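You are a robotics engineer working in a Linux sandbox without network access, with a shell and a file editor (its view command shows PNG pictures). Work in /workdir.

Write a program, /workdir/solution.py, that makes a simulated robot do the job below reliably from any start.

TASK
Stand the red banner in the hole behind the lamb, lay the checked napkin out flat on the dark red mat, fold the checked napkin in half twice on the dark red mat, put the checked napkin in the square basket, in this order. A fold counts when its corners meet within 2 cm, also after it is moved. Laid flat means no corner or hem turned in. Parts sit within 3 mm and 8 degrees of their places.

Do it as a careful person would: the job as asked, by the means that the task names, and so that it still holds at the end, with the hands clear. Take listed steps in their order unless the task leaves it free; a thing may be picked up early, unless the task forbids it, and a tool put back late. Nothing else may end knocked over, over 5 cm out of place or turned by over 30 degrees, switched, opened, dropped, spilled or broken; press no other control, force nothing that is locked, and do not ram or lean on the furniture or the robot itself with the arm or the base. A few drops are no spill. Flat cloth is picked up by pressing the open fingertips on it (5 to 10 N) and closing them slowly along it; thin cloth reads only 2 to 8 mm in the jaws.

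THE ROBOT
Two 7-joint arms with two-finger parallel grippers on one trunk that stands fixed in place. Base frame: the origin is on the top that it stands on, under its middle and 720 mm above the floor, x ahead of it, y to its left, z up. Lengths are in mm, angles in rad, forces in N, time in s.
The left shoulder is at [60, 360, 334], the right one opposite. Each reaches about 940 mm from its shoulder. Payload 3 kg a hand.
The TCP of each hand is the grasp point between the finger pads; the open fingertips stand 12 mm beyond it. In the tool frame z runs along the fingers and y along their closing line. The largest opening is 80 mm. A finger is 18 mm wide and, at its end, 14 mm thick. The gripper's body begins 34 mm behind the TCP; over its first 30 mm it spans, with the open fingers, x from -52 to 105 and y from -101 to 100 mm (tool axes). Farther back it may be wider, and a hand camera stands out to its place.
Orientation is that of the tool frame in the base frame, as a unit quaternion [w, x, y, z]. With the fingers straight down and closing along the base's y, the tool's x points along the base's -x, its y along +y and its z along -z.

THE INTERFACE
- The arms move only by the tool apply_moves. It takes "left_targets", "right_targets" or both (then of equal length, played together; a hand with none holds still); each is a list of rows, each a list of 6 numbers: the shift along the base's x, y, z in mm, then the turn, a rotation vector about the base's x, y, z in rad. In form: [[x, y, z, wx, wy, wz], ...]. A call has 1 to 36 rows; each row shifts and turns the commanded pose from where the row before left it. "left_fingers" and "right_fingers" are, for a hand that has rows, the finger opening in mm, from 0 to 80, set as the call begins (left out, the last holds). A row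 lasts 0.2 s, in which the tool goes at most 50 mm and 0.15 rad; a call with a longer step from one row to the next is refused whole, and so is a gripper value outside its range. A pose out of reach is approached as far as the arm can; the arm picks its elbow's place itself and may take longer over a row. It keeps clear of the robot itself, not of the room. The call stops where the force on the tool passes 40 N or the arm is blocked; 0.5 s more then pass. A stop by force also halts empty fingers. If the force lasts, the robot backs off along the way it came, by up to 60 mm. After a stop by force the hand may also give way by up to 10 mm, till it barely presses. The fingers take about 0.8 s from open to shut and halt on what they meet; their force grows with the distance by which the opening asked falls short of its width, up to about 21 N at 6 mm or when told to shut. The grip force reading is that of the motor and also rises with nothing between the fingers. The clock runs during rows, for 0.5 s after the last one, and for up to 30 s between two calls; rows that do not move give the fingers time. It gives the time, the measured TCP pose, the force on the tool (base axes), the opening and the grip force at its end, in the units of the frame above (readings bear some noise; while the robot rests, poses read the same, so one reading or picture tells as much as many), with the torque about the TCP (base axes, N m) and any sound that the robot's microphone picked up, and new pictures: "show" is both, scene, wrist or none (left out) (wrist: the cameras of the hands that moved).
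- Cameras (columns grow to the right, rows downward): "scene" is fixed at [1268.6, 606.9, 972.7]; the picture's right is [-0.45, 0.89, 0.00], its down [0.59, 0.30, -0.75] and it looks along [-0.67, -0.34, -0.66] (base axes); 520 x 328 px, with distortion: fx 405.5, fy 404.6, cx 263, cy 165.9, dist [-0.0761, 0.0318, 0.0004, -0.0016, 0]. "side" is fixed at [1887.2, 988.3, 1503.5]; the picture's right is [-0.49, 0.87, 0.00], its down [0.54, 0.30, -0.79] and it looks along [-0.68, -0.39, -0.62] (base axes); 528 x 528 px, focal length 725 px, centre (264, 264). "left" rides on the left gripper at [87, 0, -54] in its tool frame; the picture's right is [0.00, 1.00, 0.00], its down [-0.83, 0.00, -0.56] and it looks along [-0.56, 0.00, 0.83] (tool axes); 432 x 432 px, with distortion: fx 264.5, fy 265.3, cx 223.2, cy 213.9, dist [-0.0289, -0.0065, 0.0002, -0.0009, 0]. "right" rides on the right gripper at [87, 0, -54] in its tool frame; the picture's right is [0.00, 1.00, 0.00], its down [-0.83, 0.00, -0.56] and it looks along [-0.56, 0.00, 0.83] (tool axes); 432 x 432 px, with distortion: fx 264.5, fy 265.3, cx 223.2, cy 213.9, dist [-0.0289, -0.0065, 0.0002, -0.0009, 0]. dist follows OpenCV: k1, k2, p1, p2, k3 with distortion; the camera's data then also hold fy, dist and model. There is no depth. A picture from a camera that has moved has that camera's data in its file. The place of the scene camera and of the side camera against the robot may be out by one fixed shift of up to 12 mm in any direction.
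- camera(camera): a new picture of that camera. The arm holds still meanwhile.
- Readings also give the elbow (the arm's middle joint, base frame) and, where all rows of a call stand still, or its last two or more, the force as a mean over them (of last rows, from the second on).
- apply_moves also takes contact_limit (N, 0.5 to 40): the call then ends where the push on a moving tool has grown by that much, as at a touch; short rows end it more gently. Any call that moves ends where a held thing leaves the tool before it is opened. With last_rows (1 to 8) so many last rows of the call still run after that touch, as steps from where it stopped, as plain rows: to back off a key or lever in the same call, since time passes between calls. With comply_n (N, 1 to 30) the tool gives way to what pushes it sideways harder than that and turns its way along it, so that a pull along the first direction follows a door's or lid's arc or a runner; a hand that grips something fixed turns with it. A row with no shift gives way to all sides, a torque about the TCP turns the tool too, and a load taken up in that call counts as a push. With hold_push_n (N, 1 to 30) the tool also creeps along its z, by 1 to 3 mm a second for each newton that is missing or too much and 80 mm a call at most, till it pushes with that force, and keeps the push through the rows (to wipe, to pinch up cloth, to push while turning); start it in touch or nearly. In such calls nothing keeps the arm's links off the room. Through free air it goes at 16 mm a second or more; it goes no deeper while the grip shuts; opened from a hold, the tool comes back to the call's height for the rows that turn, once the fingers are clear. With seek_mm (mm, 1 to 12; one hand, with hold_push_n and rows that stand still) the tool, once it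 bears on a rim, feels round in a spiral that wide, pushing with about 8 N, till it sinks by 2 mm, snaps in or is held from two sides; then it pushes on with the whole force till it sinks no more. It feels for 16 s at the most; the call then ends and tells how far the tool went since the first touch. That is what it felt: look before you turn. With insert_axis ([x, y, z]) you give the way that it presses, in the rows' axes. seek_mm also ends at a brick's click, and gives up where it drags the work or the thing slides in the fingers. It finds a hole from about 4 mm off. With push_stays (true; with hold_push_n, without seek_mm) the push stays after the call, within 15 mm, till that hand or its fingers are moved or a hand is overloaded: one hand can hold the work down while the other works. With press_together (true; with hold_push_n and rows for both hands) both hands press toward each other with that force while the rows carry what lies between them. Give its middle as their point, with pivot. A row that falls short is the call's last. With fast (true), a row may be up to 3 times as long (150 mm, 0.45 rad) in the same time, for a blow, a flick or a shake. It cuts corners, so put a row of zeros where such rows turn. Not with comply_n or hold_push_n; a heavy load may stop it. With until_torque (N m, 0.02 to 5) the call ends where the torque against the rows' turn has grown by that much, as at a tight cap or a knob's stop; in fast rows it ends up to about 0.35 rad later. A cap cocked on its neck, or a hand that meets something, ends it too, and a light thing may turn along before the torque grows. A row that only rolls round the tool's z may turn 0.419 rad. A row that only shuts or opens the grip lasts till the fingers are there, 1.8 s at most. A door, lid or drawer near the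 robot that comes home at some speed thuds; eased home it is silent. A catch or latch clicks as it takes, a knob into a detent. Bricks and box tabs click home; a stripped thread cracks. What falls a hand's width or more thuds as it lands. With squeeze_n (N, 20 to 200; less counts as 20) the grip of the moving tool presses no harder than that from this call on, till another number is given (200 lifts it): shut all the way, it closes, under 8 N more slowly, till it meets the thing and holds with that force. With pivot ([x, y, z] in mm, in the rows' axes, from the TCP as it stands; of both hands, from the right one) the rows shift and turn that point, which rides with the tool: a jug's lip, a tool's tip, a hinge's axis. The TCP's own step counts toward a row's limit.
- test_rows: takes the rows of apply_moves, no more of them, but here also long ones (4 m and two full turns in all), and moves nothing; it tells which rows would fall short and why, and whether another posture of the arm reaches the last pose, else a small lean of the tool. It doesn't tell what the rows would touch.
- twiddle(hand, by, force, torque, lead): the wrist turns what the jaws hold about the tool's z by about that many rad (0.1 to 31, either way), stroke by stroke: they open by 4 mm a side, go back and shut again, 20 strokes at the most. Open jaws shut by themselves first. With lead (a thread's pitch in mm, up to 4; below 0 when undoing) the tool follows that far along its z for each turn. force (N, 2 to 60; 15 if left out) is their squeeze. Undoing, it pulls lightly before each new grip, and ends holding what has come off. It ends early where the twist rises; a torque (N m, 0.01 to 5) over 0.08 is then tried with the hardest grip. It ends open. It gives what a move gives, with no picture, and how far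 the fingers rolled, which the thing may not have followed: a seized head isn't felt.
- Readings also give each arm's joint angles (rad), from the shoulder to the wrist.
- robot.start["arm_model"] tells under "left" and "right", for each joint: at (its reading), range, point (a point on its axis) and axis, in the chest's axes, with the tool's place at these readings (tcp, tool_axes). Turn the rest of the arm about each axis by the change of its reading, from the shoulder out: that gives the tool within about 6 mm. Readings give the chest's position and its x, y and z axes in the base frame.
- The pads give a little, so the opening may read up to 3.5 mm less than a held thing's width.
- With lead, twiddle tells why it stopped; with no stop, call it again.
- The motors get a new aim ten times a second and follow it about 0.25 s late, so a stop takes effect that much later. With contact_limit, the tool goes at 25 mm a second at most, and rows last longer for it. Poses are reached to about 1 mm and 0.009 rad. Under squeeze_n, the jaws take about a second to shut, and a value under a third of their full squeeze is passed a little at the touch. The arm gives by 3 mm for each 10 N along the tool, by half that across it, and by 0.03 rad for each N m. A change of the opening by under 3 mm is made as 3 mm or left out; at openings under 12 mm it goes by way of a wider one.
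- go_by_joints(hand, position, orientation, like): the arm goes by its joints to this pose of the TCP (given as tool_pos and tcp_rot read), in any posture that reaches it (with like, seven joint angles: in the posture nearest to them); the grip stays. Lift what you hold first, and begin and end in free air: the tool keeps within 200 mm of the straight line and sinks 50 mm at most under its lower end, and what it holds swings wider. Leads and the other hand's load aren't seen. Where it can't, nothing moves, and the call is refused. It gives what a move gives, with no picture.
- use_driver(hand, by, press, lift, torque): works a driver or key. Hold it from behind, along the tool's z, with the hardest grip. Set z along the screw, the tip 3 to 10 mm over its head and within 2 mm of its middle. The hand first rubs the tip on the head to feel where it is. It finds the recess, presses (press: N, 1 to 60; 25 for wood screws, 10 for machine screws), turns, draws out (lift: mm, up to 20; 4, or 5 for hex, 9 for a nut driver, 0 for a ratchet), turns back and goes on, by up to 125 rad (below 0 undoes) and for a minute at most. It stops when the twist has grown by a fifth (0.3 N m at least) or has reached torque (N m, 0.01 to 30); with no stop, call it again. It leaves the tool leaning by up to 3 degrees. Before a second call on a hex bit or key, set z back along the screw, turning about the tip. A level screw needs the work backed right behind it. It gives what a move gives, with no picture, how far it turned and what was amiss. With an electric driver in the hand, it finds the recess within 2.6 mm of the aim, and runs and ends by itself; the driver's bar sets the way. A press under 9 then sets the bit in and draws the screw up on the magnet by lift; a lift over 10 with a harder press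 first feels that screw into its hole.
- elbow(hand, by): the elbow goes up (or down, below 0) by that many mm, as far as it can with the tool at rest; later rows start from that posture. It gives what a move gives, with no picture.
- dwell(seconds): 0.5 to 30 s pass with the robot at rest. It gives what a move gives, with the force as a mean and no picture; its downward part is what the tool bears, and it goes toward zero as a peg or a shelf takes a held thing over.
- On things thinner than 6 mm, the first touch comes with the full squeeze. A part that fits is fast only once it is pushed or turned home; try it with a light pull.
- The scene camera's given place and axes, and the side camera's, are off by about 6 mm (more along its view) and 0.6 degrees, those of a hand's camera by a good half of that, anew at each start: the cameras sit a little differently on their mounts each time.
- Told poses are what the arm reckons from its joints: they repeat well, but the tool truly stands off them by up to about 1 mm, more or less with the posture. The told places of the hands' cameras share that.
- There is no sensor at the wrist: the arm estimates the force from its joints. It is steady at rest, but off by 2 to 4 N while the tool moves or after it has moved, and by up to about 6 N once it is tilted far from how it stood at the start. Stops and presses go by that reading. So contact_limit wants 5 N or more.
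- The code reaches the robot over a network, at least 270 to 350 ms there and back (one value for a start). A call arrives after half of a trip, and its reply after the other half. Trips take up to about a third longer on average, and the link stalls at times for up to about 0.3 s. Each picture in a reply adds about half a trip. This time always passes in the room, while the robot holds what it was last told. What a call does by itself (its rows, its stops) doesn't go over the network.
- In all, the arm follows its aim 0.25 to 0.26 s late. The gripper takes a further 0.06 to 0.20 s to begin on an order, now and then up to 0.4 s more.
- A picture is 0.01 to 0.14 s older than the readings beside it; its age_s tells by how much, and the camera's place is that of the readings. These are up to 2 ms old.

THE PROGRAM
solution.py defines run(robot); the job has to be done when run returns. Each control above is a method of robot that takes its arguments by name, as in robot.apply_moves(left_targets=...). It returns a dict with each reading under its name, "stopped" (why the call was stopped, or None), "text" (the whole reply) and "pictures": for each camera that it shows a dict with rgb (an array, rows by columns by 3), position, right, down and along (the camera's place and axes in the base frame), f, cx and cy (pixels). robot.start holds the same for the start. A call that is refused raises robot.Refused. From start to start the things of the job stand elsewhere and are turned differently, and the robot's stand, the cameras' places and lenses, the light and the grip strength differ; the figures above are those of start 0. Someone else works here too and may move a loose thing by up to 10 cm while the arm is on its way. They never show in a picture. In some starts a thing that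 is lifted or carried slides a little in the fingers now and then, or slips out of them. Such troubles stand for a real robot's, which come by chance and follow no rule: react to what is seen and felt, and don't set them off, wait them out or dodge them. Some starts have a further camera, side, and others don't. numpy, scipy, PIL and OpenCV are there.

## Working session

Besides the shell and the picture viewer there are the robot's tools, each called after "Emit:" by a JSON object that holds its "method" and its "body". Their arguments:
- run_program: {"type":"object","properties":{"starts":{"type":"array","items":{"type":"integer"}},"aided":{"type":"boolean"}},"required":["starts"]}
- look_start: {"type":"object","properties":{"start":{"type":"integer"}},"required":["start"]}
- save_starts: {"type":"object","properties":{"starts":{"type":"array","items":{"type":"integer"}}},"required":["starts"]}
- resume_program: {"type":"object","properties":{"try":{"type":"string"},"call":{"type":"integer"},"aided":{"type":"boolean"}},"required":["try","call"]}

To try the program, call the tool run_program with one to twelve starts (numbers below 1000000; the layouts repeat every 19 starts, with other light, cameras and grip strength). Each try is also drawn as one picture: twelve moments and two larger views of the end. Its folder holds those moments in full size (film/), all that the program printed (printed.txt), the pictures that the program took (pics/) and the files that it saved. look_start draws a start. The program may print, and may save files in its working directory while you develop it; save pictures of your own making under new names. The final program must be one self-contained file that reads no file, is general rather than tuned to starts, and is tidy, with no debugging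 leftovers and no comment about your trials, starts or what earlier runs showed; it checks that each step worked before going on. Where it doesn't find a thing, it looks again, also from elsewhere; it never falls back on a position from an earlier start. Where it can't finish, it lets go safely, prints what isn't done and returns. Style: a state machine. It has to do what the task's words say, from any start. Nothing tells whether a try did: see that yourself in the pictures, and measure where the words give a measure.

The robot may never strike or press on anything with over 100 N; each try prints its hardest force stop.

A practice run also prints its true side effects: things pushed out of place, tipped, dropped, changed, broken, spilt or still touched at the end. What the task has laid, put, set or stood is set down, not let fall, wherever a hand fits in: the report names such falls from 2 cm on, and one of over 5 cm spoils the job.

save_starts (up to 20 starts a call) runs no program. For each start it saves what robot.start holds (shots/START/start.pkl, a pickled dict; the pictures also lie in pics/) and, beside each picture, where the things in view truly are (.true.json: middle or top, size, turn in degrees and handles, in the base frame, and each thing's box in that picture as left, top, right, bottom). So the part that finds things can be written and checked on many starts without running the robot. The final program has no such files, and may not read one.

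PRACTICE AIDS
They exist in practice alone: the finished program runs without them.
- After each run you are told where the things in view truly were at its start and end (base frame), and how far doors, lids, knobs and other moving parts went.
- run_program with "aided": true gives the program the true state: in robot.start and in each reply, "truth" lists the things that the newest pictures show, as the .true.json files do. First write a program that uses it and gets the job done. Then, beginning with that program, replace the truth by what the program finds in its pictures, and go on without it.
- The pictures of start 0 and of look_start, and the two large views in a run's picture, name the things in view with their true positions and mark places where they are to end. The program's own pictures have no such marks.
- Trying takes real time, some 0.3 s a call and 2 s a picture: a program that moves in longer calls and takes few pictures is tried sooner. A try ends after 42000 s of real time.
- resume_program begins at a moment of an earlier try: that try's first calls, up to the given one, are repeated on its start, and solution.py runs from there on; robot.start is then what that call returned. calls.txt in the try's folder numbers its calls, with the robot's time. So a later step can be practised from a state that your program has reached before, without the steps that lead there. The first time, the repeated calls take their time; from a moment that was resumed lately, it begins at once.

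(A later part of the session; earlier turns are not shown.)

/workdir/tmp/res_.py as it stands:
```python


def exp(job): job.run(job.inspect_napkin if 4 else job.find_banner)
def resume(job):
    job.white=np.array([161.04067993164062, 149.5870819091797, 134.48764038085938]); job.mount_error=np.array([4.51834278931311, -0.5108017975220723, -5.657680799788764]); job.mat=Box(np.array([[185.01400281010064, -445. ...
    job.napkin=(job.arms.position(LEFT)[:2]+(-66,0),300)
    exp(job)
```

```bash
cd /workdir && cat src/d_job.py
```

```text
# ---------------------------------------------------------------- the job

class Job:
    """The state machine. Each state is a method that returns the next state, or None at the end."""

    STEPS = ('stand the banner in the hole behind the lamb', 'lay the napkin out flat on the mat',
             'fold the napkin in half', 'fold the napkin in half again', 'put the napkin in the basket')
    VISITS = {'survey': 2, 'find_banner': 6, 'take_banner': 5, 'plant_banner': 5, 'inspect_napkin': 14}

    def __init__(self, robot):
        self.arms = Arms(robot)
        self.white = None
        self.mount_error = np.zeros(3)
        self.mat = self.basket = self.hole = self.ball = self.flag = self.napkin = None
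        self.trailing = 0.0
        self.steps_done = 0
        self.visits = Counter()

    def run(self, state=None):
        state = state or self.survey
        while state:
            name = state.__name__
            self.visits[name] += 1
            if self.visits[name] > self.VISITS.get(name, 3):
                print(f'Giving up: {name} does not succeed.')
                break
            try:
                state = state()
            except Setback as setback:
                print(f'{name}: {setback}')
                self.let_go()
                state = self.survey if name == 'survey' else self.inspect_napkin if self.steps_done else self.find_banner
        self.let_go()
        for step in self.STEPS[self.steps_done:]:
            print(f'Not done: {step}.')

    def let_go(self):
        try:
            self.arms.set_fingers(BOTH, 50)
            self.arms.rise(BOTH, TRAVEL_Z)
        except Setback as setback:
            print(f'while letting go: {setback}')

    # ---- looking

    def view(self):
        return View(self.arms.reply, self.white, self.mount_error)

    def look_from(self, camera, yaw, pitch):
        rotation = tool(yaw, pitch)
        self.arms.travel(LEFT, camera - rotation @ CAMERA_IN_TOOL, rotation, fingers=80, picture=True)
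        return self.view()

    def look_down(self, place, height, yaw=0.0, pitch=CAMERA_TILT):
        return self.look_from(at(place, height), yaw, pitch)

    def look_aslant(self, point, distance, yaw):
        tilt = np.radians(CAMERA_TILT)
        return self.look_from(point + distance * at(-np.sin(tilt) * heading(yaw), np.cos(tilt)), yaw, 0)

    def search(self, what, find, first=None):
        """Look over the table from one place after another until find succeeds."""
        middle = -150.0 if self.mat is None else self.mat.centre[1]
        places = [(440, middle + 480), (540, middle + 380), (420, middle + 250), (440, middle), (400, middle + 600)]
        for place in ([] if first is None else [first]) + places:
            found = find(self.look_down(place, 520))
            if found is not None:
                return found
        raise Setback(f'{what} is not to be seen')

    def rest_right_arm(self):
        if norm(self.arms.aim[RIGHT][0] - RIGHT_REST) > 20:
            self.arms.travel(RIGHT, RIGHT_REST, tool())

    def survey(self):
        """Learn the light, the mat's place and how the camera sits on the hand."""
        self.rest_right_arm()
        self.white = np.ones(3)
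        self.white = self.search('the table', table_colour)
        mat = find_mat(self.view()) or self.search('the mat', find_mat)
        place = np.array([mat.centre[0], mat.corners()[:, 1].max() - MAT_SIZE[1] / 2])
        for aside in (80, 20, -40):
            error = find_mount_error(self.look_down(place + (-20, aside), 220))
            if error is not None:
                self.mount_error = self.mount_error + error
                break
        else:
            raise Setback('the finger pads do not show against the mat')
        for height in (520, 570):
            self.mat = find_mat(self.look_down(place + (0, 40), height))
            if self.mat and np.abs(self.mat.size - MAT_SIZE).max() < 40:
                return self.find_banner
            place = self.mat.centre if self.mat else place
        raise Setback('the mat does not show whole')

    # ---- the banner

    def outward(self, place):
        return bearing(place[:2] - SHOULDER[LEFT])

    def locate_hole(self, lamb):
        for turn, out in ((0, 50), (-40, 90), (30, 20)):
            yaw = self.outward(lamb)
            hole = find_hole(self.look_down(lamb[:2] + out * heading(yaw), 290, yaw + turn))
            if hole is not None:
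                return hole
        raise Setback('the hole behind the lamb is not to be seen')

    def locate_upright_banner(self, place):
        """The ball and the flag's bearing of a banner that stands at about this place, or None."""
        views = []
        for turn in (20, -50, -90, 55):
            views.append(self.look_near(at(place, CROSS_HEIGHT), self.outward(place) + turn))
            ball = find_ball(views, place)
            flag = None if ball is None else find_flag(views, ball)
            if flag is not None:
                return ball, flag
        return None

    def look_near(self, point, yaw):
        return self.look_from(point + at(-90 * heading(yaw), 180), yaw, 15)

    def find_banner(self):
        lamb = self.search('the lamb', find_lamb)
        block = find_block(self.view())
        if block is None:
            block = self.search("the banner's block", find_block)
        self.hole = self.locate_hole(lamb)
        found = self.locate_upright_banner(block)
        if found is None:
            raise Setback('the banner does not stand in its block')
        self.ball, self.flag = found
        return self.take_banner

    def take_banner(self):
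        """Grip the pole just under its ball, the flag between the fingers, and draw it out."""
        arms = self.arms
        yaw = nearest_turn(self.flag, self.outward(self.ball) - 45, 180)
        axis = unit(at(np.tan(np.radians(BLOCK_LEAN)) * heading(self.flag), 1))
        rotation = turn_onto(UP, axis) @ tool(yaw, POLE_PITCH)
        arms.travel(LEFT, self.ball + 40 * axis, rotation, fingers=44, picture=True)
        view = self.view()
        spots = yellow_spots(view, self.ball, self.ball[2], 6)
        if not spots:
            raise Setback('the banner is no longer where it was')
        ball = view.on_level(spots[0], self.ball[2])
        arms.follow({LEFT: [(ball - GRIP_BELOW_BALL * axis, None), (None, None)]}, step=15, picture=True)
        view = self.view()
        seen = find_held_ball(view)
        if seen is None or norm(seen - view.pixel(ball)) > 25:
            raise Setback('the banner is not between the fingers')
        arms.set_fingers([LEFT], 0)
        if not 5 < arms.opening(LEFT) < 12:
            raise Setback('the fingers did not close on the pole')
        arms.shift({LEFT: 60 * axis}, step=10)
        return self.plant_banner

    def plant_banner(self):
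        """Bring the pole's foot over the hole by sight and lower it until it bears."""
        arms = self.arms
        rotation = tool(self.outward(self.hole), POLE_PITCH)
        hover = at(self.hole, HOLE_TOP + POLE_LENGTH - GRIP_BELOW_BALL + 42)
        arms.follow({LEFT: [(hover + 6 * UP, rotation), (hover, None), (None, None)]}, step=30, picture=True)
        for _ in range(6):
            view = self.view()
            pole, hole = find_held_pole(view), find_hole(view)
            if pole is None or hole is None:
                raise Setback('the pole or the hole does not show')
            self.hole = hole
            foot, axis = pole
            if angle_between(axis, UP) > 3 or norm((hole - foot)[:2]) > 8:
                turn = turn_onto(axis, UP)
                arms.follow({LEFT: [(hole + 42 * UP + turn @ (view.tool_position - foot), turn @ view.tool_rotation),
                                    (None, None)]}, step=15, picture=True)
                continue
            arms.shift({LEFT: hole + 5 * UP - foot}, step=10)
            sunk = self.lower_until_touch(HOLE_DEPTH + 9) - 5
            if sunk > HOLE_DEPTH - 6:
                arms.shift({LEFT: 2 * UP})
                arms.set_fingers([LEFT], 44)
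                arms.shift({LEFT: 60 * UP}, step=15)
                return self.check_banner
            arms.follow({LEFT: [(view.tool_position, None), (None, None)]}, step=10, picture=True)
        raise Setback('the pole does not go into the hole')

    def lower_until_touch(self, depth):
        """Lower the left hand slowly until it meets something; returns how far it went."""
        top = self.arms.position(LEFT)[2]
        try:
            self.arms.send({LEFT: [[0, 0, -depth / 30, 0, 0, 0]] * 30}, contact_limit=7)
        except Setback:
            pass
        position, rotation = self.arms.aim[LEFT]
        self.arms.aim[LEFT] = (at(position, self.arms.position(LEFT)[2]), rotation)
        return top - self.arms.position(LEFT)[2]

    def check_banner(self):
        found = self.locate_upright_banner(self.hole)
        if found is None or angle_between(found[0] - self.hole + HOLE_DEPTH * UP, UP) > 8:
            raise Setback('the banner does not stand in the hole')
        self.ball = found[0]
        self.steps_done = 1
        return self.inspect_napkin

    # ---- the napkin

    def locate_napkin(self):
        def from_afar(view):
            return find_napkin(view, self.mat, MAT_TOP, 440, 2)

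        napkin = self.napkin
        for attempt in range(4):
            if napkin is None:
                napkin = self.search('the napkin', from_afar)
            place, size = (napkin.box.centre, norm(napkin.box.size)) if isinstance(napkin, Napkin) else napkin
            height = np.clip(0.9 * size + 60 * attempt, 290, 480)
            view = self.look_down(np.minimum(place, (620, 1e9)), height, 0, 18)
            napkin = find_napkin(view, self.mat, MAT_TOP + CLOTH)
            if napkin and napkin.whole and norm(napkin.box.centre - place) < 90:
                return napkin
        raise Setback('the napkin does not show whole')

    def work_place(self):
        """Where on the mat both arms reach well."""
        x, y = self.mat.centre
        return np.array([np.clip(465, x - 75, x + 75), np.clip(-30, y - 110, y + 110)])

    def inspect_napkin(self):
        self.rest_right_arm()
        napkin = self.napkin = self.locate_napkin()
        self.steps_done, reached = 1, self.steps_done
        if not self.mat.holds(napkin.outline, 60):
            return self.fetch_napkin
        if self.mat.holds(napkin.outline):
            if napkin.is_flat():
                self.steps_done = 2
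                return self.fold_once
            if reached >= 2 and napkin.is_folded(1):
                self.steps_done = 3
                return self.fold_again
            if reached >= 3 and napkin.is_folded(2):
                self.steps_done = 4
                return self.tow_to_basket
        return self.spread_napkin if napkin.best_hem(self.trailing) else self.fetch_napkin

    def press(self, poses, level, depth):
        """From just above, set the fingertips on cloth whose top lies at that level; the arm gives by depth."""
        arms, paths = self.arms, {}
        arms.follow({h: [(None, None)] * 2 for h in poses})
        arms.forget_aims(poses)
        for hand, (place, rotation) in poses.items():
            touch = level + 0.3 - min(rotation[2] @ (x, 0, 12) for x in (-9, 9))
            near = min(touch + 8, arms.position(hand)[2])
            paths[hand] = [(at(place, z), rotation) for z in (near, min(near, touch + 3), touch - depth, touch - depth)]
        arms.follow(paths, step=[16, 2.5, 0.8, 1])

    def pinch(self, poses, opening, level=MAT_TOP + CLOTH, depth=2.5, shift=None):
        """Press the open fingertips on the cloth and shut them along it."""
        arms = self.arms
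        for hand, (place, rotation) in poses.items():
            arms.travel(hand, at(place, TRAVEL_Z), rotation, fingers=opening)
        arms.follow({h: [(at(place, level + 50), None)] for h, (place, _) in poses.items()})
        self.press(poses, level, depth)
        if shift is not None:
            arms.move_jaws({h: shift for h in poses}, 0)
        tremor = [[0.02 * (-1) ** i, 0, 0, 0, 0, 0] for i in range(6)]
        try:
            arms.send({h: tremor for h in poses}, 0)
        except Slipped:
            arms.set_fingers(poses, 0)

    def check_holding(self, hands):
        for hand in hands:
            if self.arms.opening(hand) < 0.9:
                raise Setback(f'the {hand} hand holds no cloth')

    def pinch_ridge(self, grips, opening, pitch=0.0):
        """Pinch up a ridge between two grips, each a place and a closing direction, and lift it a little."""
        grips = sorted(grips, key=lambda grip: grip[0] @ heading(-55))
        across = grips[1][0] - grips[0][0]
        self.pinch({hand: (place, tool(nearest_turn(bearing(closing) + 90, bearing(across) + turn, 180), pitch))
                    for hand, turn, (place, closing) in zip(BOTH, (0, 180), grips)}, opening)
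        self.arms.rise(BOTH, 34, step=8)
        self.check_holding(BOTH)
        return Ridge(self.arms, norm(across), bearing(across), pitch)

    def fetch_napkin(self):
        """Draw the napkin over the mat by one corner, which opens the hems that trail."""
        arms, napkin = self.arms, self.napkin
        corner = napkin.corner_toward(heading(-45))
        place = corner.point + 38 * corner.ahead + 20 * corner.behind
        level = CLOTH + MAT_TOP * self.mat.holds(place, 20)
        self.pinch({LEFT: (place, tool(nearest_turn(bearing(corner.ahead) - 90, -30, 180)))}, 50, level)
        arms.rise([LEFT], 50, step=10)
        self.check_holding([LEFT])
        y = self.mat.centre[1]
        arms.follow({LEFT: [((640, y + 200, 50), None), ((520, y + 20, 50), tool(-30)),
                            ((370, y - 90, 45), tool(-50)), ((380, y - 83, 22), None)]}, step=25)
        arms.set_fingers([LEFT], 30)
        self.napkin, self.trailing = (np.array([480, y + 50]), 450), 0
        return self.inspect_napkin

    def spread_napkin(self):
        """Hang the napkin from the two corners of one hem and draw it out over the mat."""
        arms, hem = self.arms, self.napkin.best_hem(self.trailing)
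        ridge = self.pinch_ridge(hem.corner_grips(33, 12), 47)
        facing = hem.facing + ridge.square_up()
        place = self.work_place()
        ridge.lead(place, facing, [(-30, 200), (-170, 310), (-170, 310)], step=25)
        self.check_holding(BOTH)
        ridge.lead(place, facing, [(-170, 270), (-125, 225), (45, 75), (108, 36), (98, 25), (100, 20), (100, 16),
                                   (112, 16)], step=[20, 20, 20, 20, 4, 2, 0.8, 4])
        arms.move_jaws({h: at(38 * heading(facing), 0) for h in BOTH}, 66)
        arms.rise(BOTH, TRAVEL_Z, step=25)
        self.napkin, self.trailing = (place, 425), facing + 180
        return self.inspect_napkin

    def lay_doubled(self, ridge, start, facing):
        """Lift a ridge till both halves hang free, and lay them down together from start on."""
        ridge.square_up()
        self.arms.rise(BOTH, 170, step=18)
        ridge.lead(start, facing, [(0, 170)] * 5, step=20)
        self.check_holding(BOTH)
        ridge.lead(start, facing, [(5, 150), (22, 132), (140, 33), (170, 26), (180, 23)], step=[12, 12, 12, 12, 4])
        self.arms.set_fingers(BOTH, 50)

    def fold_once(self):
        """Lift the napkin by the middles of two opposite hems and lay it down doubled."""
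        ridge = self.pinch_ridge([self.napkin.side(facing).middle_grip(12) for facing in (0, 180)], 43)
        place = self.work_place()
        self.lay_doubled(ridge, place + (0, 100), -90)
        self.press({h: self.arms.aim[h] for h in BOTH}, MAT_TOP + 2 * CLOTH, 1.5)
        self.arms.shift({h: (0, -DEV.get('nudge', 8), 0) for h in BOTH}, step=2)
        self.arms.rise(BOTH, TRAVEL_Z, step=25)
        self.napkin, self.trailing = (place, 370), 90
        return self.inspect_napkin

    def fold_again(self):
        """Lift the strip by the middles of its long sides and lay it down doubled."""
        grips = [self.napkin.side(90).middle_grip(9), self.napkin.side(270).middle_grip(14)]
        ridge = self.pinch_ridge(grips, 46, pitch=-16)
        place = self.work_place()
        self.lay_doubled(ridge, place - (90, 0), 0)
        self.arms.rise(BOTH, TRAVEL_Z, step=25)
        self.napkin, self.trailing = (place + (15, 0), 220), 180
        return self.inspect_napkin

    def tow_to_basket(self):
        """Tow the napkin by its last crease, so that its layers stay together, and draw it in over the rim."""
        arms = self.arms
        self.basket = self.search('the basket', find_basket)
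        place, along = self.napkin.side(0).middle_grip(8)
        inward = left_of(along)
        self.pinch({LEFT: (place + 20 * along, tool(bearing(along) - 180))}, 48, level=9, depth=0.5,
                   shift=at(24 * inward, 0))
        arms.rise([LEFT], 26, step=4)
        self.check_holding([LEFT])
        start = arms.aim[LEFT][0][:2]

        def beside(ahead, aside=0):
            return self.basket.centre + (ahead, aside - 20) @ self.basket.axes

        lane = [start, start + (40, 5), (LANE_X - 20, start[1] + 50), (LANE_X, start[1] + 120),
                (LANE_X, beside(290)[1]), (LANE_X - 20, beside(290, 50)[1]), beside(235, 55), beside(200, 20)]
        arms.follow({LEFT: [(at(p, 26), tool(course - 90)) for p, course in towing(lane, bearing(-inward))]}, step=16)
        self.check_holding([LEFT])
        entry = (144, 88, 0), (90, 88, 0), (50, 75, 0), (15, 58, 5), (-15, 45, 10), (-45, 34, 14)
        arms.follow({LEFT: [(at(beside(ahead), z), tool(self.basket.yaw + 90, 0, roll)) for ahead, z, roll in entry]},
                    step=10)
        arms.set_fingers([LEFT], 24)
        arms.go(LEFT, at(beside(-50), 90), tool(self.basket.yaw + 90, 0, 20), step=15)
        return self.check_basket

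    def check_basket(self):
        view = self.look_down(self.basket.centre, 300, 0, 18)
        self.napkin = find_napkin(view, self.basket, 8)
        self.steps_done = 5
        return None


def run(robot):
    Job(robot).run()
```

```bash
cd /workdir && cat src/c_cloth.py; cat dev/log.py; cat mk.sh; cat dev/res.py
```

```text
# ---------------------------------------------------------------- the napkin's shape

def left_of(direction):
    return np.array([-direction[1], direction[0]])


class Corner:
    """A corner of an outline, with the directions of the hems that leave it."""

    def __init__(self, outline, index):
        self.index = index
        ahead, behind = (outline[(index + sign * np.arange(6, 32)) % len(outline)] for sign in (1, -1))
        self.ahead, self.behind = (unit(arm[13:].mean(0) - arm[:13].mean(0)) for arm in (ahead, behind))
        self.angle = (bearing(self.behind) - bearing(self.ahead)) % 360
        lines = np.c_[self.ahead, -self.behind]
        meet = ahead.mean(0) + self.ahead * np.linalg.lstsq(lines, behind.mean(0) - ahead.mean(0), rcond=None)[0][0]
        self.point = meet if norm(meet - outline[index]) < 7 else outline[index]


class Napkin:
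    """The napkin's outline from above: anticlockwise points, a millimetre apart."""

    def __init__(self, outline, whole):
        self.whole = whole
        smooth = ndimage.gaussian_filter1d(outline, 2.0, axis=0, mode='wrap')
        self.outline = resample(np.r_[smooth, smooth[:1]], 1.0)
        self.share = area(self.outline) / NAPKIN_SIDE ** 2
        self.box = Box(self.outline)

    def corners(self):
        ahead, behind = (np.roll(self.outline, shift, 0) - self.outline for shift in (-20, 20))
        angle = np.degrees(np.arctan2(*behind.T[::-1]) - np.arctan2(*ahead.T[::-1])) % 360
        sharpest = angle == ndimage.minimum_filter1d(angle, 41, mode='wrap')
        return [Corner(self.outline, i) for i in np.flatnonzero(sharpest & (angle < 130))]

    def corner_toward(self, direction):
        return Corner(self.outline, int(np.argmax(self.outline @ direction)))

    def stretch(self, first, second):
        """The outline from one corner on to another."""
        count = (second.index - first.index) % len(self.outline) + 1
        return np.roll(self.outline, -first.index, 0)[:count]

    def side(self, facing):
        """The side whose outward bearing is nearest to facing, a multiple of 90 degrees."""
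        return Side(self, *(self.corner_toward(heading(self.box.yaw + facing + turn)) for turn in (-45, 45)))

    def sides(self):
        return [self.side(facing) for facing in (0, 90, 180, 270)]

    def best_hem(self, facing):
        """The stretch between two corners that looks most like a whole hem and faces that way, or None."""
        stretches = [Side(self, a, b) for a, b in permutations(self.corners(), 2)]
        stretches = [s for s in stretches if 190 < s.length < 400 and s.bend < 60]
        return min(stretches, default=None, key=lambda s: s.flaw() - 25 * heading(s.facing) @ heading(facing))

    def is_flat(self):
        return self.share > 0.925 and all(s.length > 282 and s.bend < 16 for s in self.sides())

    def is_folded(self, times):
        short, long = np.sort(self.box.size)
        if times == 1:
            return 0.46 < self.share < 0.54 and short < 175 and 285 < long < 325
        return 0.21 < self.share < 0.3 and long < 180


class Side:
    """The part of a napkin's outline between two of its corners."""

    def __init__(self, napkin, first, second):
        self.first, self.second = first, second
        self.points = napkin.stretch(first, second)
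        self.length = norm(second.point - first.point)
        self.along = unit(second.point - first.point)
        self.facing = bearing(self.along) - 90
        self.bend = float(np.abs((self.points - first.point) @ left_of(self.along)).max())

    def flaw(self):
        """How unlike a whole hem with two square corners this side is."""
        skew = sum(max(abs(corner.angle - 90) - 20, 0) for corner in (self.first, self.second))
        return abs(self.length - NAPKIN_SIDE) + abs(len(self.points) - NAPKIN_SIDE) + self.bend + skew

    def middle_grip(self, inset):
        """A place set in from the side's middle, and the side's direction there."""
        run = (self.points - self.first.point) @ self.along
        a, b = (self.points[np.argmin(np.abs(run - self.length / 2 - reach))] for reach in (-30, 30))
        return (a + b) / 2 + inset * left_of(unit(b - a)), unit(b - a)

    def corner_grips(self, depth, inset):
        """For each end, a place on the adjoining side and a closing direction across this one."""
        ends = ((self.first.point, self.first.behind, self.first.ahead),
                (self.second.point, self.second.ahead, self.second.behind))
        return [(point + depth * adjoining + inset * own, unit(adjoining + left_of(self.along)))
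                for point, adjoining, own in ends]


def find_napkin(view, ground, z, half=340, cell=1.0):
    """The napkin, or None. On the ground's warm colour all of it shows, elsewhere its blue checks do."""
    plan = Plan(view, at(view.origin, z), half, cell)
    r, _, b = channels(plan.rgb)
    on_ground = plan.within(ground.corners(-10))
    checks = plan.closed(is_blue(plan.rgb) & plan.seen, 22)
    cloth = plan.opened(np.where(on_ground, (b > 0.8 * r) & plan.seen, checks), 5)
    for outline in plan.outlines(cloth)[:4]:
        inside = plan.within(outline)
        if area(outline) > 5000 and checks[inside].mean() > 0.6 and np.percentile(r[inside], 85) > 0.5:
            rim = ndimage.binary_dilation(inside, iterations=3)
            return Napkin(outline, whole=bool(plan.seen[rim].all()))
    return None


# ======== development only
import pickle, traceback, time
_F = open('log.txt', 'w')
def LOG(*a): print(*a, file=_F, flush=True)
TR = {}; KEEP = []; STATE = ['']; NCALL = [0]
def _nap():
    t = TR.get('checked napkin')
    if not t: return ''
    C = np.array(t['own_corners']); d = lambda i, j: norm(C[i] - C[j])
    if max(d(*k) for k in combinations(range(4),2))<90: return 'nap Q%d c1=%s top%d rel2,3,0 %s' % (max(d(*k) for k in combinations(range(4),2)), '%d,%d,%d' % tuple(C[1]), t['top_z'], ' '.join('(%d,%d,%d)' % tuple(C[i]-C[1]) for i in (2,3,0)))
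    if max(d(0,3),d(1,2))<90: return 'nap H c0=%s c1=%s top%d 3-0 %s 2-1 %s' % ('%d,%d,%d' % tuple(C[0]), '%d,%d,%d' % tuple(C[1]), t['top_z'], '(%d,%d,%d)' % tuple(C[3]-C[0]), '(%d,%d,%d)' % tuple(C[2]-C[1]))
    return 'nap %s top%d open%.2f d01,23,03,12,02,13=%s' % (' '.join('%d,%d,%d' % tuple(p) for p in C), t['top_z'], t['lies_open'], [round(d(*k)) for k in ((0,1),(2,3),(0,3),(1,2),(0,2),(1,3))])
def _short():
    t = TR.get('checked napkin')
    if not t: return ''
    C = np.array(t['own_corners']); D = sorted(round(norm(C[i] - C[j])) for i, j in combinations(range(4), 2))
    return '%.2f%s' % (t['lies_open'], '/%d' % D[-1] if D[-1] < 80 else '/%d,%d' % (D[0], D[1]) if D[1] < 60 else '')
_send = Arms.send
def send(self, rows, fingers=None, **o):
    if DEV.get('pics') and STATE[0] in DEV['pics']: o['show'] = 'both'
    before = self.reply
    try: _send(self, rows, fingers, **o)
    finally:
        Q = self.reply; NCALL[0] += 1
        LOG('  #%d t%.0f' % (NCALL[0], Q['t']), ' | '.join('%s %s F%s w%.1f' % (h[0], Q[h + '_tool_pos'], [round(f) for f in Q[h + '_wrist_force']], Q[h + '_gripper_width']) for h in rows), Q['stopped'] or '', *[l for l in Q['text'].split('\n') if 'sound' in l or 'short' in l])
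        if Q is not before and Q.get('pictures'):
            for t in Q.get('truth') or []:
                if 'centre' in t and t['name'] in ('checked napkin', 'easter banner', 'plaster lamb', 'square basket', 'banner block', 'dark red mat'):
                    old = TR.get(t['name']); TR[t['name']] = t
                    if t['name'] == 'checked napkin':
                        if not old or old['own_corners'] != t['own_corners']: LOG('     ', _nap())
                    elif not old or norm(np.subtract(old['centre'], t['centre'])) > 1.5: LOG('     ', t['name'], t['centre'], t['yaw'], t['tilt'], t['foot_top_z'])
            q = dict(Q); q['pictures'] = {k: v for k, v in Q['pictures'].items() if k == LEFT}; KEEP.append((NCALL[0], STATE[0], q))
Arms.send = send
class Stop(BaseException): pass
TRACE = []
def _wrap(name):
    f = getattr(Job, name)
    def g(self):
        if name in DEV.get('stop', ()) and self.visits[name] >= DEV['stop'][name]: raise Stop
        STATE[0] = name; LOG('==', name, 'after call', NCALL[0])
        pickle.dump({k: v for k, v in vars(self).items() if k in ('white', 'mount_error', 'hole', 'ball', 'steps_done')} | {'mat': self.mat and self.mat.corners()}, open('state.pkl', 'wb'))
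        try: return f(self)
        finally:
            if name in ('inspect_napkin', 'check_basket') and isinstance(self.napkin, Napkin):
                n = self.napkin; LOG('   seen share %.3f' % n.share, 'box', n.box.size.round(), 'sides', [(round(s.length), round(s.bend), round(s.first.angle)) for s in n.sides()], 'corners', [s.first.point.round().tolist() for s in n.sides()])
                TRACE.append('[%s]' % _short())
            elif name not in ('survey','take_banner','check_banner'): TRACE.append(name[:4])
    g.__name__ = name; setattr(Job, name, g)
for _n in [n for n in vars(Job) if n.split('_')[0] in ('survey', 'find', 'take', 'plant', 'inspect', 'fetch', 'spread', 'fold', 'tow', 'raise', 'shake') or n in ('check_banner', 'check_basket')]: _wrap(_n)
def run(robot):
    job = Job(robot); t0 = time.time()
    try:
        if 'resume' in DEV: DEV['resume'](job)
        else: job.run()
    except Stop: pass
    except Exception: print(traceback.format_exc()[-900:])
    print(*TRACE, 't=%.0f' % job.arms.reply['t'], 'real %.0f' % (time.time() - t0))
    pickle.dump((job.white, job.mount_error, job.mat and job.mat.corners(), KEEP), open('keep.pkl', 'wb'))
#!/bin/sh
# mk.sh 'DEV dict' [extra files]
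cd /workdir; D="$1"; shift; { cat src/[a-z]_*.py; for f in "$@"; do cat $f; done; echo; echo "DEV = $D"; cat dev/log.py; } > solution.py; python3 -m py_compile solution.py
# res.py RUN START steps_done 'DEV extras' [files]: builds a solution that resumes with exp(job) (default: run from inspect_napkin)
import sys,pickle,subprocess,numpy as np
run,start,done=map(int,sys.argv[1:4]); w,e,mat,_=pickle.load(open('/workdir/runs/%03d_start%d/keep.pkl'%(run,start),'rb'))
open('/workdir/tmp/res_.py','w').write(f'''

def exp(job): job.run(job.inspect_napkin if {done} else job.find_banner)
def resume(job):
    job.white=np.array({w.tolist()}); job.mount_error=np.array({e.tolist()}); job.mat=Box(np.array({mat.tolist()})); job.steps_done={done}
    job.napkin=(job.arms.position(LEFT)[:2]+(-66,0),300)
    exp(job)
''')
subprocess.run(['/workdir/mk.sh',"{'resume':resume,%s}"%sys.argv[4],'tmp/res_.py']+sys.argv[5:])
```

```bash
cd /workdir && cat src/b_vision.py
```

```text
# ---------------------------------------------------------------- pictures

class View:
    """A picture of the left hand's camera with its geometry; the table's grey has colour 1, 1, 1."""

    def __init__(self, reply, white, mount_error):
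        picture = reply['pictures'][LEFT]
        w, x, y, z = reply['left_tcp_rot']
        self.tool_rotation = Rotation.from_quat([x, y, z, w]).as_matrix()
        self.tool_position = np.array(reply['left_tool_pos'], float)
        self.origin = np.array(picture['position'], float) + self.tool_rotation @ mount_error
        self.axes = np.array([picture['right'], picture['down'], picture['along']], float)
        self.focal = picture['f']
        self.lens = np.array([[self.focal, 0, picture['cx']],
                              [0, picture.get('fy') or self.focal, picture['cy']], [0, 0, 1.0]])
        dist = picture.get('dist')
        self.dist = np.zeros(5) if dist is None else np.array(dist, float)
        self.rgb = cv2.GaussianBlur((np.asarray(picture['rgb']) / white).astype(np.float32), (0, 0), 0.6)
        self.clear = self._past_fingers(reply['left_gripper_width'])

    def _past_fingers(self, opening):
        """The pixels that the hand itself does not hide."""
        clear = np.ones(self.rgb.shape[:2], np.uint8)
        half = opening / 2 - 4
        tips = np.array([[11.0, -half, 13.0], [11.0, half, 13.0]]) @ self.tool_rotation.T
        (left, row), (right, _) = self.pixel(self.tool_position + tips).astype(int)
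        clear[row:, :left] = clear[row:, right:] = clear[row + 115:] = 0
        return clear

    def pixel(self, points):
        local = (np.asarray(points, float) - self.origin) @ self.axes.T
        depth = np.maximum(local[..., 2], 1e-3)
        x, y = np.clip(local[..., 0] / depth, -3, 3), np.clip(local[..., 1] / depth, -3, 3)
        k1, k2, p1, p2, k3 = self.dist
        r2 = np.minimum(x * x + y * y, 2.0)
        gain = 1 + r2 * (k1 + r2 * (k2 + r2 * k3))
        bent = np.stack([x * gain + 2 * p1 * x * y + p2 * (r2 + 2 * x * x),
                         y * gain + 2 * p2 * x * y + p1 * (r2 + 2 * y * y)], -1)
        return bent * np.diag(self.lens)[:2] + self.lens[:2, 2]

    def ray(self, pixels):
        pixels = np.asarray(pixels, float)
        flat = cv2.undistortPoints(pixels.reshape(-1, 1, 2), self.lens, self.dist).reshape(-1, 2)
        rays = np.c_[flat, np.ones(len(flat))] @ self.axes
        return (rays / np.linalg.norm(rays, axis=1, keepdims=True)).reshape(pixels.shape[:-1] + (3,))

    def on_level(self, pixels, z):
        rays = self.ray(pixels)
        return self.origin + rays * (z - self.origin[2]) / np.minimum(rays[..., 2:], -1e-3)

    def scale(self, point):
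        """Pixels per mm at a point."""
        return self.focal / max((point - self.origin) @ self.axes[2], 1.0)

    def sample(self, grid):
        """The colours at a grid of points, and which of the points are in clear view."""
        u, v = np.moveaxis(self.pixel(grid).astype(np.float32), -1, 0)
        return (cv2.remap(self.rgb, u, v, cv2.INTER_LINEAR),
                cv2.remap(self.clear, u, v, cv2.INTER_NEAREST) > 0)


class Plan:
    """A square of a view, redrawn from straight above at the level of its centre."""

    def __init__(self, view, centre, half, cell=1.0):
        self.low, self.cell = np.asarray(centre[:2], float) - half, cell
        ticks = np.arange(0, 2 * half, cell)
        x, y = np.meshgrid(ticks + self.low[0], ticks + self.low[1])
        self.rgb, self.seen = view.sample(np.dstack([x, y, np.full_like(x, centre[2])]))

    def disc(self, diameter):
        size = int(diameter / self.cell) | 1
        return cv2.getStructuringElement(cv2.MORPH_ELLIPSE, (size, size))

    def closed(self, mask, diameter):
        return cv2.morphologyEx(mask.astype(np.uint8), cv2.MORPH_CLOSE, self.disc(diameter)) > 0

    def opened(self, mask, diameter):
        return cv2.morphologyEx(mask.astype(np.uint8), cv2.MORPH_OPEN, self.disc(diameter)) > 0

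    def within(self, polygon):
        mask = np.zeros(self.seen.shape, np.uint8)
        return cv2.fillPoly(mask, [np.round((polygon - self.low) / self.cell).astype(np.int32)], 1) > 0

    def outlines(self, mask):
        """The outlines of a mask's patches in the base frame, anticlockwise, the largest first."""
        found = cv2.findContours(mask.astype(np.uint8), cv2.RETR_EXTERNAL, cv2.CHAIN_APPROX_NONE)[0]
        found = sorted(found, key=cv2.contourArea, reverse=True)
        return [c[::-1, 0] * self.cell + self.low for c in found]


class Box:
    """The smallest rectangle round an outline; size[0] runs along yaw, which lies near the base's x."""

    def __init__(self, outline):
        self.yaw = nearest_turn(cv2.minAreaRect(outline.astype(np.float32))[2], 0, 90)
        self.axes = np.array([heading(self.yaw), heading(self.yaw + 90)])
        local = outline @ self.axes.T
        self.size = local.max(0) - local.min(0)
        self.centre = (local.max(0) + local.min(0)) / 2 @ self.axes

    def corners(self, margin=0.0):
        signs = np.array([[-1, -1], [1, -1], [1, 1], [-1, 1]])
        return self.centre + signs * (self.size / 2 + margin) @ self.axes

    def holds(self, points, margin=0.0):
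        return bool((np.abs((points - self.centre) @ self.axes.T) <= self.size / 2 + margin).all())


def area(outline):
    return cv2.contourArea(outline.astype(np.float32))


def channels(rgb):
    return np.moveaxis(rgb, -1, 0)


def is_red(rgb):
    r, g, b = channels(rgb)
    return (g < 0.55 * r) & (b < 0.6 * r) & (r > 0.12)


def is_green(rgb):
    r, g, b = channels(rgb)
    return (g > 1.25 * r) & (g > 1.5 * b) & (g > r + 0.06)


def is_yellow(rgb, dimmest=0.5):
    r, g, b = channels(rgb)
    return (g > 0.52 * r) & (g < r) & (b < 0.36 * g) & (r > dimmest)


def is_wood(rgb):
    r, g, b = channels(rgb)
    return (g > 0.55 * r) & (g < 0.92 * r) & (b < 0.7 * r) & (r > 0.5)


def is_brown(rgb):
    r, g, b = channels(rgb)
    return (g > 0.5 * r) & (g < 0.87 * r) & (b < 0.78 * r) & (r < 0.75)


def is_blue(rgb):
    r, _, b = channels(rgb)
    return b > 1.2 * r + 0.04


def patches(mask, least):
    """The pixels (column, row) of each connected patch of a mask, the largest first."""
    labels, _ = ndimage.label(mask)
    found = []
    for number, (rows, columns) in enumerate(ndimage.find_objects(labels), 1):
        pixels = np.argwhere(labels[rows, columns] == number)[:, ::-1] + (columns.start, rows.start)
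        if len(pixels) >= least:
            found.append(pixels)
    return sorted(found, key=len, reverse=True)


def triangulate(sightings):
    """The point nearest to the rays of some (view, pixel) pairs, and by how much they miss it."""
    across = [(np.eye(3) - np.outer(v.ray(p), v.ray(p)), v.origin) for v, p in sightings]
    point = np.linalg.lstsq(sum(m for m, _ in across), sum(m @ o for m, o in across), rcond=None)[0]
    return point, max(norm(m @ (point - o)) for m, o in across)


def table_colour(view):
    """The colour of the grey table under the camera, or None."""
    plan = Plan(view, at(view.origin, 0), 260, 4)
    colours = plan.rgb[plan.seen]
    colours = colours[(colours.min(1) > 0.55 * colours.max(1)) & (colours.min(1) > 45)]
    if len(colours) < 500:
        return None
    return np.median(colours / colours[:, 1:2], 0) * np.percentile(colours[:, 1], 60)


def find_mount_error(view):
    """How far the camera sits from its told place, from the open black pads seen against the mat."""
    r, g, _ = channels(view.rgb)
    redness = r - g
    dark = (redness < 0.5 * np.median(redness[view.clear > 0])) & (g < 0.42)
    dark[:int(view.lens[1, 2]) + 40] = False
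    pads = patches(ndimage.binary_opening(dark, np.ones((5, 5))), 1200)
    if len(pads) != 2:
        return None
    first, second = view.ray(sorted((p.mean(0) for p in pads), key=lambda p: p[0])) @ view.tool_rotation
    far = np.linalg.lstsq(np.c_[-first, second], [0, PADS_APART, 0], rcond=None)[0]
    camera = (view.origin - view.tool_position) @ view.tool_rotation
    error = PADS_IN_TOOL - camera - (first * far[0] + second * far[1]) / 2
    return error if norm(error) < 18 else None


def find_mat(view):
    """The box round as much of the mat as the view shows, or None."""
    plan = Plan(view, at(view.origin, MAT_TOP), 480, 2)
    outlines = plan.outlines(plan.opened(is_red(plan.rgb) & plan.seen, 24))
    if not outlines or area(outlines[0]) < 22000:
        return None
    return Box(outlines[0])


def find_basket(view):
    plan = Plan(view, at(view.origin, BASKET_RIM), 440, 2)
    wood = plan.closed(plan.opened(is_wood(plan.rgb) & plan.seen, 4), 22)
    for outline in plan.outlines(plan.opened(ndimage.binary_fill_holes(wood), 50)):
        box = Box(outline)
        if np.abs(box.size - BASKET_SIDE).max() < 30:
            return box
    return None


def find_hole(view):
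    """The mouth of the hole, a black disc in the lamb's green base, or None."""
    green = is_green(view.rgb)
    brightness = view.rgb[..., 1]
    dark = brightness < 0.45 * ndimage.grey_closing(brightness, 19)
    rows, columns = np.indices(green.shape)
    for pixels in patches(dark & (view.clear > 0), 8):
        centre = pixels.mean(0)
        radius = HOLE_RADIUS * view.scale(view.on_level(centre, HOLE_TOP))
        if not 0.3 < len(pixels) / (np.pi * radius ** 2) < 1.8:
            continue
        for _ in range(3):
            distance = np.hypot(columns - centre[0], rows - centre[1])
            ring = (distance > radius + 1.5) & (distance < radius + 3)
            weight = np.clip(0.8 - brightness / max(np.median(brightness[ring]), 0.01), 1e-6, 0.6)
            centre = np.array(ndimage.center_of_mass(weight * (distance < radius + 2.5))[::-1])
        if green[ring].mean() > 0.65 and dark[ring].mean() < 0.05:
            return view.on_level(centre, HOLE_TOP)
    return None


def find_lamb(view):
    """Roughly where the lamb's green base is, or None."""
    plan = Plan(view, at(view.origin, HOLE_TOP), 440, 2)
    for outline in plan.outlines(plan.closed(is_green(plan.rgb) & plan.seen, 30)):
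        box = Box(outline)
        if area(outline) > 700 and box.size.max() < 150 and box.size.min() < 85:
            return box.centre
    return None


def find_block(view):
    """Roughly where the dark block is that the banner first stands in, or None."""
    plan = Plan(view, at(view.origin, BLOCK_TOP), 440, 2)
    solid = plan.opened(plan.closed(plan.opened(is_brown(plan.rgb) & plan.seen, 10), 16), 26)
    for outline in plan.outlines(solid):
        box = Box(outline)
        if area(outline) > 1300 and box.size.max() < 95:
            return box.centre
    return None


def yellow_spots(view, near, z, reach):
    """The small yellow patches that would lie within reach of a place if they were at height z."""
    spots = []
    for pixels in patches(is_yellow(view.rgb) & (view.clear > 0), 12):
        place = view.on_level(pixels.mean(0), z)
        if np.ptp(pixels, axis=0).max() / view.scale(place) < 34 and norm(place[:2] - near[:2]) < reach:
            spots.append(pixels.mean(0))
    return spots


def find_ball(views, near):
    """The ball on top of an upright banner that stands at about a given place, or None."""
    sightings = [(view, pixel) for view in views for pixel in yellow_spots(view, near, BALL_HEIGHT, 35)]
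    fits = [triangulate(pair) for pair in combinations(sightings, 2) if pair[0][0] is not pair[1][0]]
    fits = [(miss + 0.3 * abs(point[2] - BALL_HEIGHT), point) for point, miss in fits]
    miss, point = min(fits, key=lambda fit: fit[0], default=(np.inf, None))
    return point if miss < 3.5 else None


def find_flag(views, ball):
    """The bearing of an upright banner's flag, from the yellow cross on it, or None."""
    offsets = [(view.on_level(pixel, CROSS_HEIGHT) - ball)[:2]
               for view in views for pixel in yellow_spots(view, ball, CROSS_HEIGHT, CROSS_OUT + 7)
               if norm(pixel - view.pixel(ball)) > 1.5 * BALL_RADIUS * view.scale(ball)]
    offsets = [offset for offset in offsets if norm(offset) > CROSS_OUT - 7]
    return bearing(np.mean(offsets, 0)) if offsets else None


def find_held_ball(view):
    """The pixel of the ball of a banner between the fingers, or None."""
    yellow = is_yellow(view.rgb, dimmest=0.15)
    yellow[:int(view.pixel(view.tool_position)[1]) - 40] = False
    depth = ndimage.distance_transform_edt(ndimage.binary_fill_holes(yellow))
    if depth.max() < 12:
        return None
    return np.argwhere(depth > depth.max() - 1.5).mean(0)[::-1]


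def find_foot(view):
    """The pixel of the middle of a held pole's foot, seen against the lamb's base, or None."""
    r, g, b = channels(view.rgb)
    wood = np.minimum(r, 1.4 * g) - b
    column, row = view.pixel(view.tool_position + view.tool_rotation @ [9, 0, 16]).astype(int)
    strip = np.zeros(wood.shape, bool)
    strip[:row, column - 26:column + 27] = True
    poles = [p for p in patches(strip & (wood > 0.3), 300) if p[:, 1].max() > row - 25]
    if not poles:
        return None
    top = poles[0][:, 1].min()
    middle = int(round(poles[0][poles[0][:, 1] < top + 8, 0].mean()))
    if top < 8:
        return None
    across = wood[top + 4:top + 9, middle - 9:middle + 10].mean(0)
    weight = np.clip(across / across.max() - 0.35, 0, 0.3)
    along = wood[top - 6:top + 7, middle - 1:middle + 2].mean(1)
    behind, level = along[:3].mean(), along[-3:].mean()
    if level < behind + 0.15 or weight[0] + weight[-1] > 0.2:
        return None
    end = top + 6.5 - np.clip((along - behind) / (level - behind) * 2 - 0.5, 0, 1).sum()
    radius = POLE_RADIUS * view.scale(view.tool_position - (POLE_LENGTH - GRIP_BELOW_BALL) * UP)
    return np.array([middle + weight @ np.arange(-9, 10) / weight.sum(), end + radius])


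def find_held_pole(view):
    """The foot and the upward axis of a pole that runs through the TCP, or None."""
    ball_pixel, foot_pixel = find_held_ball(view), find_foot(view)
    if ball_pixel is None or foot_pixel is None:
        return None
    to_ball, to_foot = view.ray([ball_pixel, foot_pixel])
    axis = UP
    for _ in range(8):
        ball = to_ball * np.linalg.lstsq(np.c_[to_ball, -axis], view.tool_position - view.origin, rcond=None)[0][0]
        along = ball @ to_foot
        foot = to_foot * (along + np.sqrt(max(POLE_LENGTH ** 2 - ball @ ball + along ** 2, 0)))
        axis = unit(ball - foot)
    return view.origin + foot, axis
```

```bash
cd /workdir && grep -n -B4 -A3 -i "force" runs/045_start123/log.txt | cut -c1-420 | head -40; echo; grep -n -B3 -A2 -i "force" runs/045_start124/log.txt | cut -c1-420 | head -40; cat dev/x8.py; cat dev/x.py; ls runs/045_start123
```

```text
22-== plant_banner after call 12
23-  #13 t40 l [322.1, 438.2, 176.8] F[0, 1, 0] w7.9 
24-      easter banner [343.0, 445.0, 133.0] 18.0 0 [65.0, 202.0]
25-  #14 t41 l [322.9, 437.5, 139.8] F[0, 0, 0] w7.9 
26:  #15 t48 l [323.4, 437.6, 115.7] F[0, 0, 0] w7.9 stopped in row 30 (left hand): the force on the tool changed by as much as was asked; the commanded pose now lies on the row's line, as far along as the tool got
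27-  #16 t49 l [323.8, 437.9, 117.9] F[2, 0, 0] w7.9 
28-  #17 t51 l [323.7, 437.8, 117.8] F[2, 0, 0] w43.9 
29-  #18 t52 l [322.8, 437.2, 177.8] F[1, 0, 0] w43.9 
--
52-  #32 t96 l [540.4, 234.6, 199.6] F[0, 2, 0] w46.9 
53-  #33 t101 r [558.9, -38.0, 200.2] F[-1, -2, 0] w46.9 
54-  #34 t102 l [540.9, 235.1, 53.5] F[1, 0, 0] w46.9 | r [559.2, -38.6, 56.1] F[0, 0, 0] w46.9 
55-  #35 t104 l [540.9, 235.4, 54.0] F[1, 0, 0] w46.9 | r [559.0, -38.8, 54.9] F[0, 0, 0] w46.9 
56:  #36 t107 l [540.4, 233.5, 18.0] F[1, -1, 0] w46.9 | r [559.8, -39.2, 17.7] F[0, -1, 0] w46.9 stopped in row 11 (left hand): the force on the tool passed its limit at 155 N (the readings are from after the stop); the commanded pose is now the measured one
57-  #37 t108 l [540.3, 233.6, 18.1] F[1, 0, -1] w50.2 | r [559.9, -39.2, 17.8] F[0, -1, 0] w49.8 
58-  #38 t110 l [539.8, 233.7, 200.3] F[1, 1, 1] w50.2 | r [559.6, -39.7, 199.8] F[0, -1, -1] w50.2 
59-== inspect_napkin after call 38

23-  #13 t39 l [282.0, 199.4, 177.6] F[-1, 1, -2] w7.9 
24-      easter banner [299.0, 187.0, 133.0] -35.0 0 [65.0, 202.0]
25-  #14 t41 l [285.0, 199.6, 139.5] F[0, 1, -1] w7.9 
26:  #15 t47 l [285.9, 199.4, 116.7] F[0, 2, -1] w7.9 stopped in row 29 (left hand): the force on the tool changed by as much as was asked; the commanded pose now lies on the row's line, as far along as the tool got
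27-  #16 t48 l [286.1, 199.3, 118.7] F[-1, 2, -2] w7.9 
28-  #17 t50 l [286.1, 199.3, 118.6] F[0, 2, -2] w44.0 
--
75-  #51 t157 r [367.9, -191.4, 200.7] F[2, -1, 0] w47.3 
76-  #52 t159 l [373.4, 76.4, 55.2] F[0, 1, -1] w47.1 | r [368.8, -191.9, 55.8] F[2, 0, 1] w47.3 
77-  #53 t160 l [373.0, 77.1, 54.9] F[0, 1, -2] w47.1 | r [368.7, -191.9, 55.7] F[2, 0, 1] w47.3 
78:  #54 t163 l [374.7, 75.6, 17.8] F[0, 1, -1] w47.1 | r [367.3, -190.8, 18.7] F[0, -1, 2] w47.3 stopped in row 12 (right hand): the force on the tool passed its limit at 75 N (the readings are from after the stop); the commanded pose is now the measured one
79-  #55 t165 l [374.7, 75.6, 17.9] F[-1, 1, -2] w49.9 | r [368.1, -190.4, 18.2] F[2, 0, 0] w50.2 
80-  #56 t168 l [374.2, 75.7, 200.2] F[1, 0, -3] w49.9 | r [368.8, -189.9, 199.3] F[1, 0, -1] w50.4 
--
88-  #60 t185 r [369.8, -191.2, 199.2] F[2, -1, 0] w47.3 
89-  #61 t187 l [373.8, 74.7, 54.9] F[-1, 2, -2] w47.1 | r [370.0, -190.8, 54.5] F[1, 0, 1] w47.3 
90-  #62 t188 l [373.9, 75.1, 55.0] F[-1, 2, -2] w47.1 | r [369.5, -191.4, 54.5] F[1, 0, 1] w47.3 
91:  #63 t191 l [375.8, 76.4, 17.6] F[-1, 2, -1] w47.1 | r [368.3, -190.9, 18.5] F[1, 0, 2] w47.3 stopped in row 12 (right hand): the force on the tool passed its limit at 70 N (the readings are from after the stop); the commanded pose is now the measured one
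92-  #64 t194 l [375.7, 76.3, 17.7] F[-1, 2, -2] w49.9 | r [368.2, -191.1, 18.0] F[1, 0, 2] w49.7 
93-  #65 t196 l [375.4, 75.8, 200.5] F[0, 0, -2] w49.9 | r [367.8, -191.8, 199.3] F[0, -1, 0] w49.7 

def exp(job):
    self=job; arms=job.arms; job.inspect_napkin(); STATE[0]='x'; M=DEV['m']
    self.basket=Box(np.array([[251,303],[471,303],[471,523],[251,523.]])); B=self.basket.centre
    if M in 'AB':
        a=-45 if M=='A' else 45
        N=self.napkin; tip=N.outline[N.corner_toward(heading(a)).index]; out=heading(a); place=tip-(42-26)*out
        self.pinch({LEFT:(place,tool(a-90))},52,level=7,depth=0.5,shift=at(-26*out,0))
        DEV['pics']=['x']; p=arms.aim[LEFT][0][:2]
        arms.rise([LEFT],30,step=4)
        arms.follow({LEFT:[(at(p-20*out,70),None),(at(p-150*out,200),None),(at(p-150*out,260),None)]},step=15)
        arms.follow({LEFT:[((450,100,380),None),(at(B-60*out,380),None),(at(B-60*out,260),None),(None,None),(None,None)]},step=25)
        for u,z in ((-62,222),(-70,200),(0,105),(55,45),(70,27)): arms.follow({LEFT:[(at(B+u*out,z),None)]},step=10)
        arms.set_fingers([LEFT],30)
        arms.follow({LEFT:[(at(B+85*out,30),None),(at(B+85*out,90),None)]},step=10)
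    else:
        side=self.napkin.side(0); place, along = side.middle_grip(12); place=place+DEV['off']*along
        inward = left_of(along)
        self.pinch({LEFT: (place, tool(bearing(along) - 180))}, 48, level=7, depth=0.5, shift=at(24 * inward, 0))
        DEV['pics']=['x']
        arms.rise([LEFT], 26, step=4)
        start = arms.aim[LEFT][0][:2]; o=DEV['off']
        def beside(ahead, aside=0): return self.basket.centre + (ahead, aside - o) @ self.basket.axes
        lane = [start, start + (40, 5), (LANE_X - 20, start[1] + 50), (LANE_X, start[1] + 120),
                (LANE_X, beside(290, 0)[1]), (LANE_X - 20, beside(290, 50)[1]), beside(235,55), beside(200,20)]
        W=[(at(p, 26), tool(course - 90)) for p, course in towing(lane, bearing(-inward))]
        for part in (W[:3],W[3:-10],W[-10:]): arms.follow({LEFT: part}, step=16)
        for ahead,z,roll in ((144, 88, 0), (90, 88, 0), (50, 75, 0), (15, 58, 5), (-15, 45, 10), (-45, 34, 14)):
            arms.follow({LEFT: [(at(beside(ahead), z), tool(self.basket.yaw + 90, 0, roll))]}, step=10)
        arms.set_fingers([LEFT], 24)
    job.check_basket()
def nap(g, tag=''):
    t = thing(g.truth, 'checked napkin')
    if t: print('   NAP', tag, [[int(c) for c in p] for p in t['own_corners']], 'top', t['top_z'], 'open', t['lies_open'], {k:v for k,v in t.items() if k not in ('name','centre','corners','own_corners','top_z','lies_open','box')})
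    return t and np.array(t['own_corners'])
def pinch(g, tg, z0, w=30, push=7, show='none', **kw):
    hs = list(tg)
    g.path({h: [([*tg[h][0][:2], z0 + 70], tg[h][1])] for h in hs}, fingers=w)
    g.path({h: [([*tg[h][0][:2], z0 + 16], tg[h][1])] for h in hs}, step=20); g.say('above', hs)
    g.grip(hs, w, n=6, hold_push_n=push, show=show); g.say('pressed', hs)
    g.grip(hs, 0, n=6, hold_push_n=push, show=show, **kw); g.say('closed', hs)
def inset(C, i, a):
    u = C[(i + 1) % 4] - C[i]; v = C[i - 1] - C[i]
    return C[i] + a * (u / np.linalg.norm(u) + v / np.linalg.norm(v))
def unit(v): return v / np.linalg.norm(v)
def yaw_for(d, near):
    y = np.degrees(np.arctan2(-d[0], d[1])); return (y - near + 90) % 180 - 90 + near
def v3(p, z): return np.array([p[0], p[1], z], float)
def unpinch(g, hs, w, z, push=4):
    g.path({h: [(v3(g.pos(h), z), None)] for h in hs}, step=15)
    g.grip(hs, 0, n=4, hold_push_n=push); g.say('down', hs)
    g.grip(hs, w, n=5, hold_push_n=push); g.say('opened', hs)
    g.path({h: [(v3(g.pos(h), z+50), None)] for h in hs}, step=25)
calls.txt
film
film.png
keep.pkl
log.txt
pics
printed.txt
solution.py
state.pkl
```

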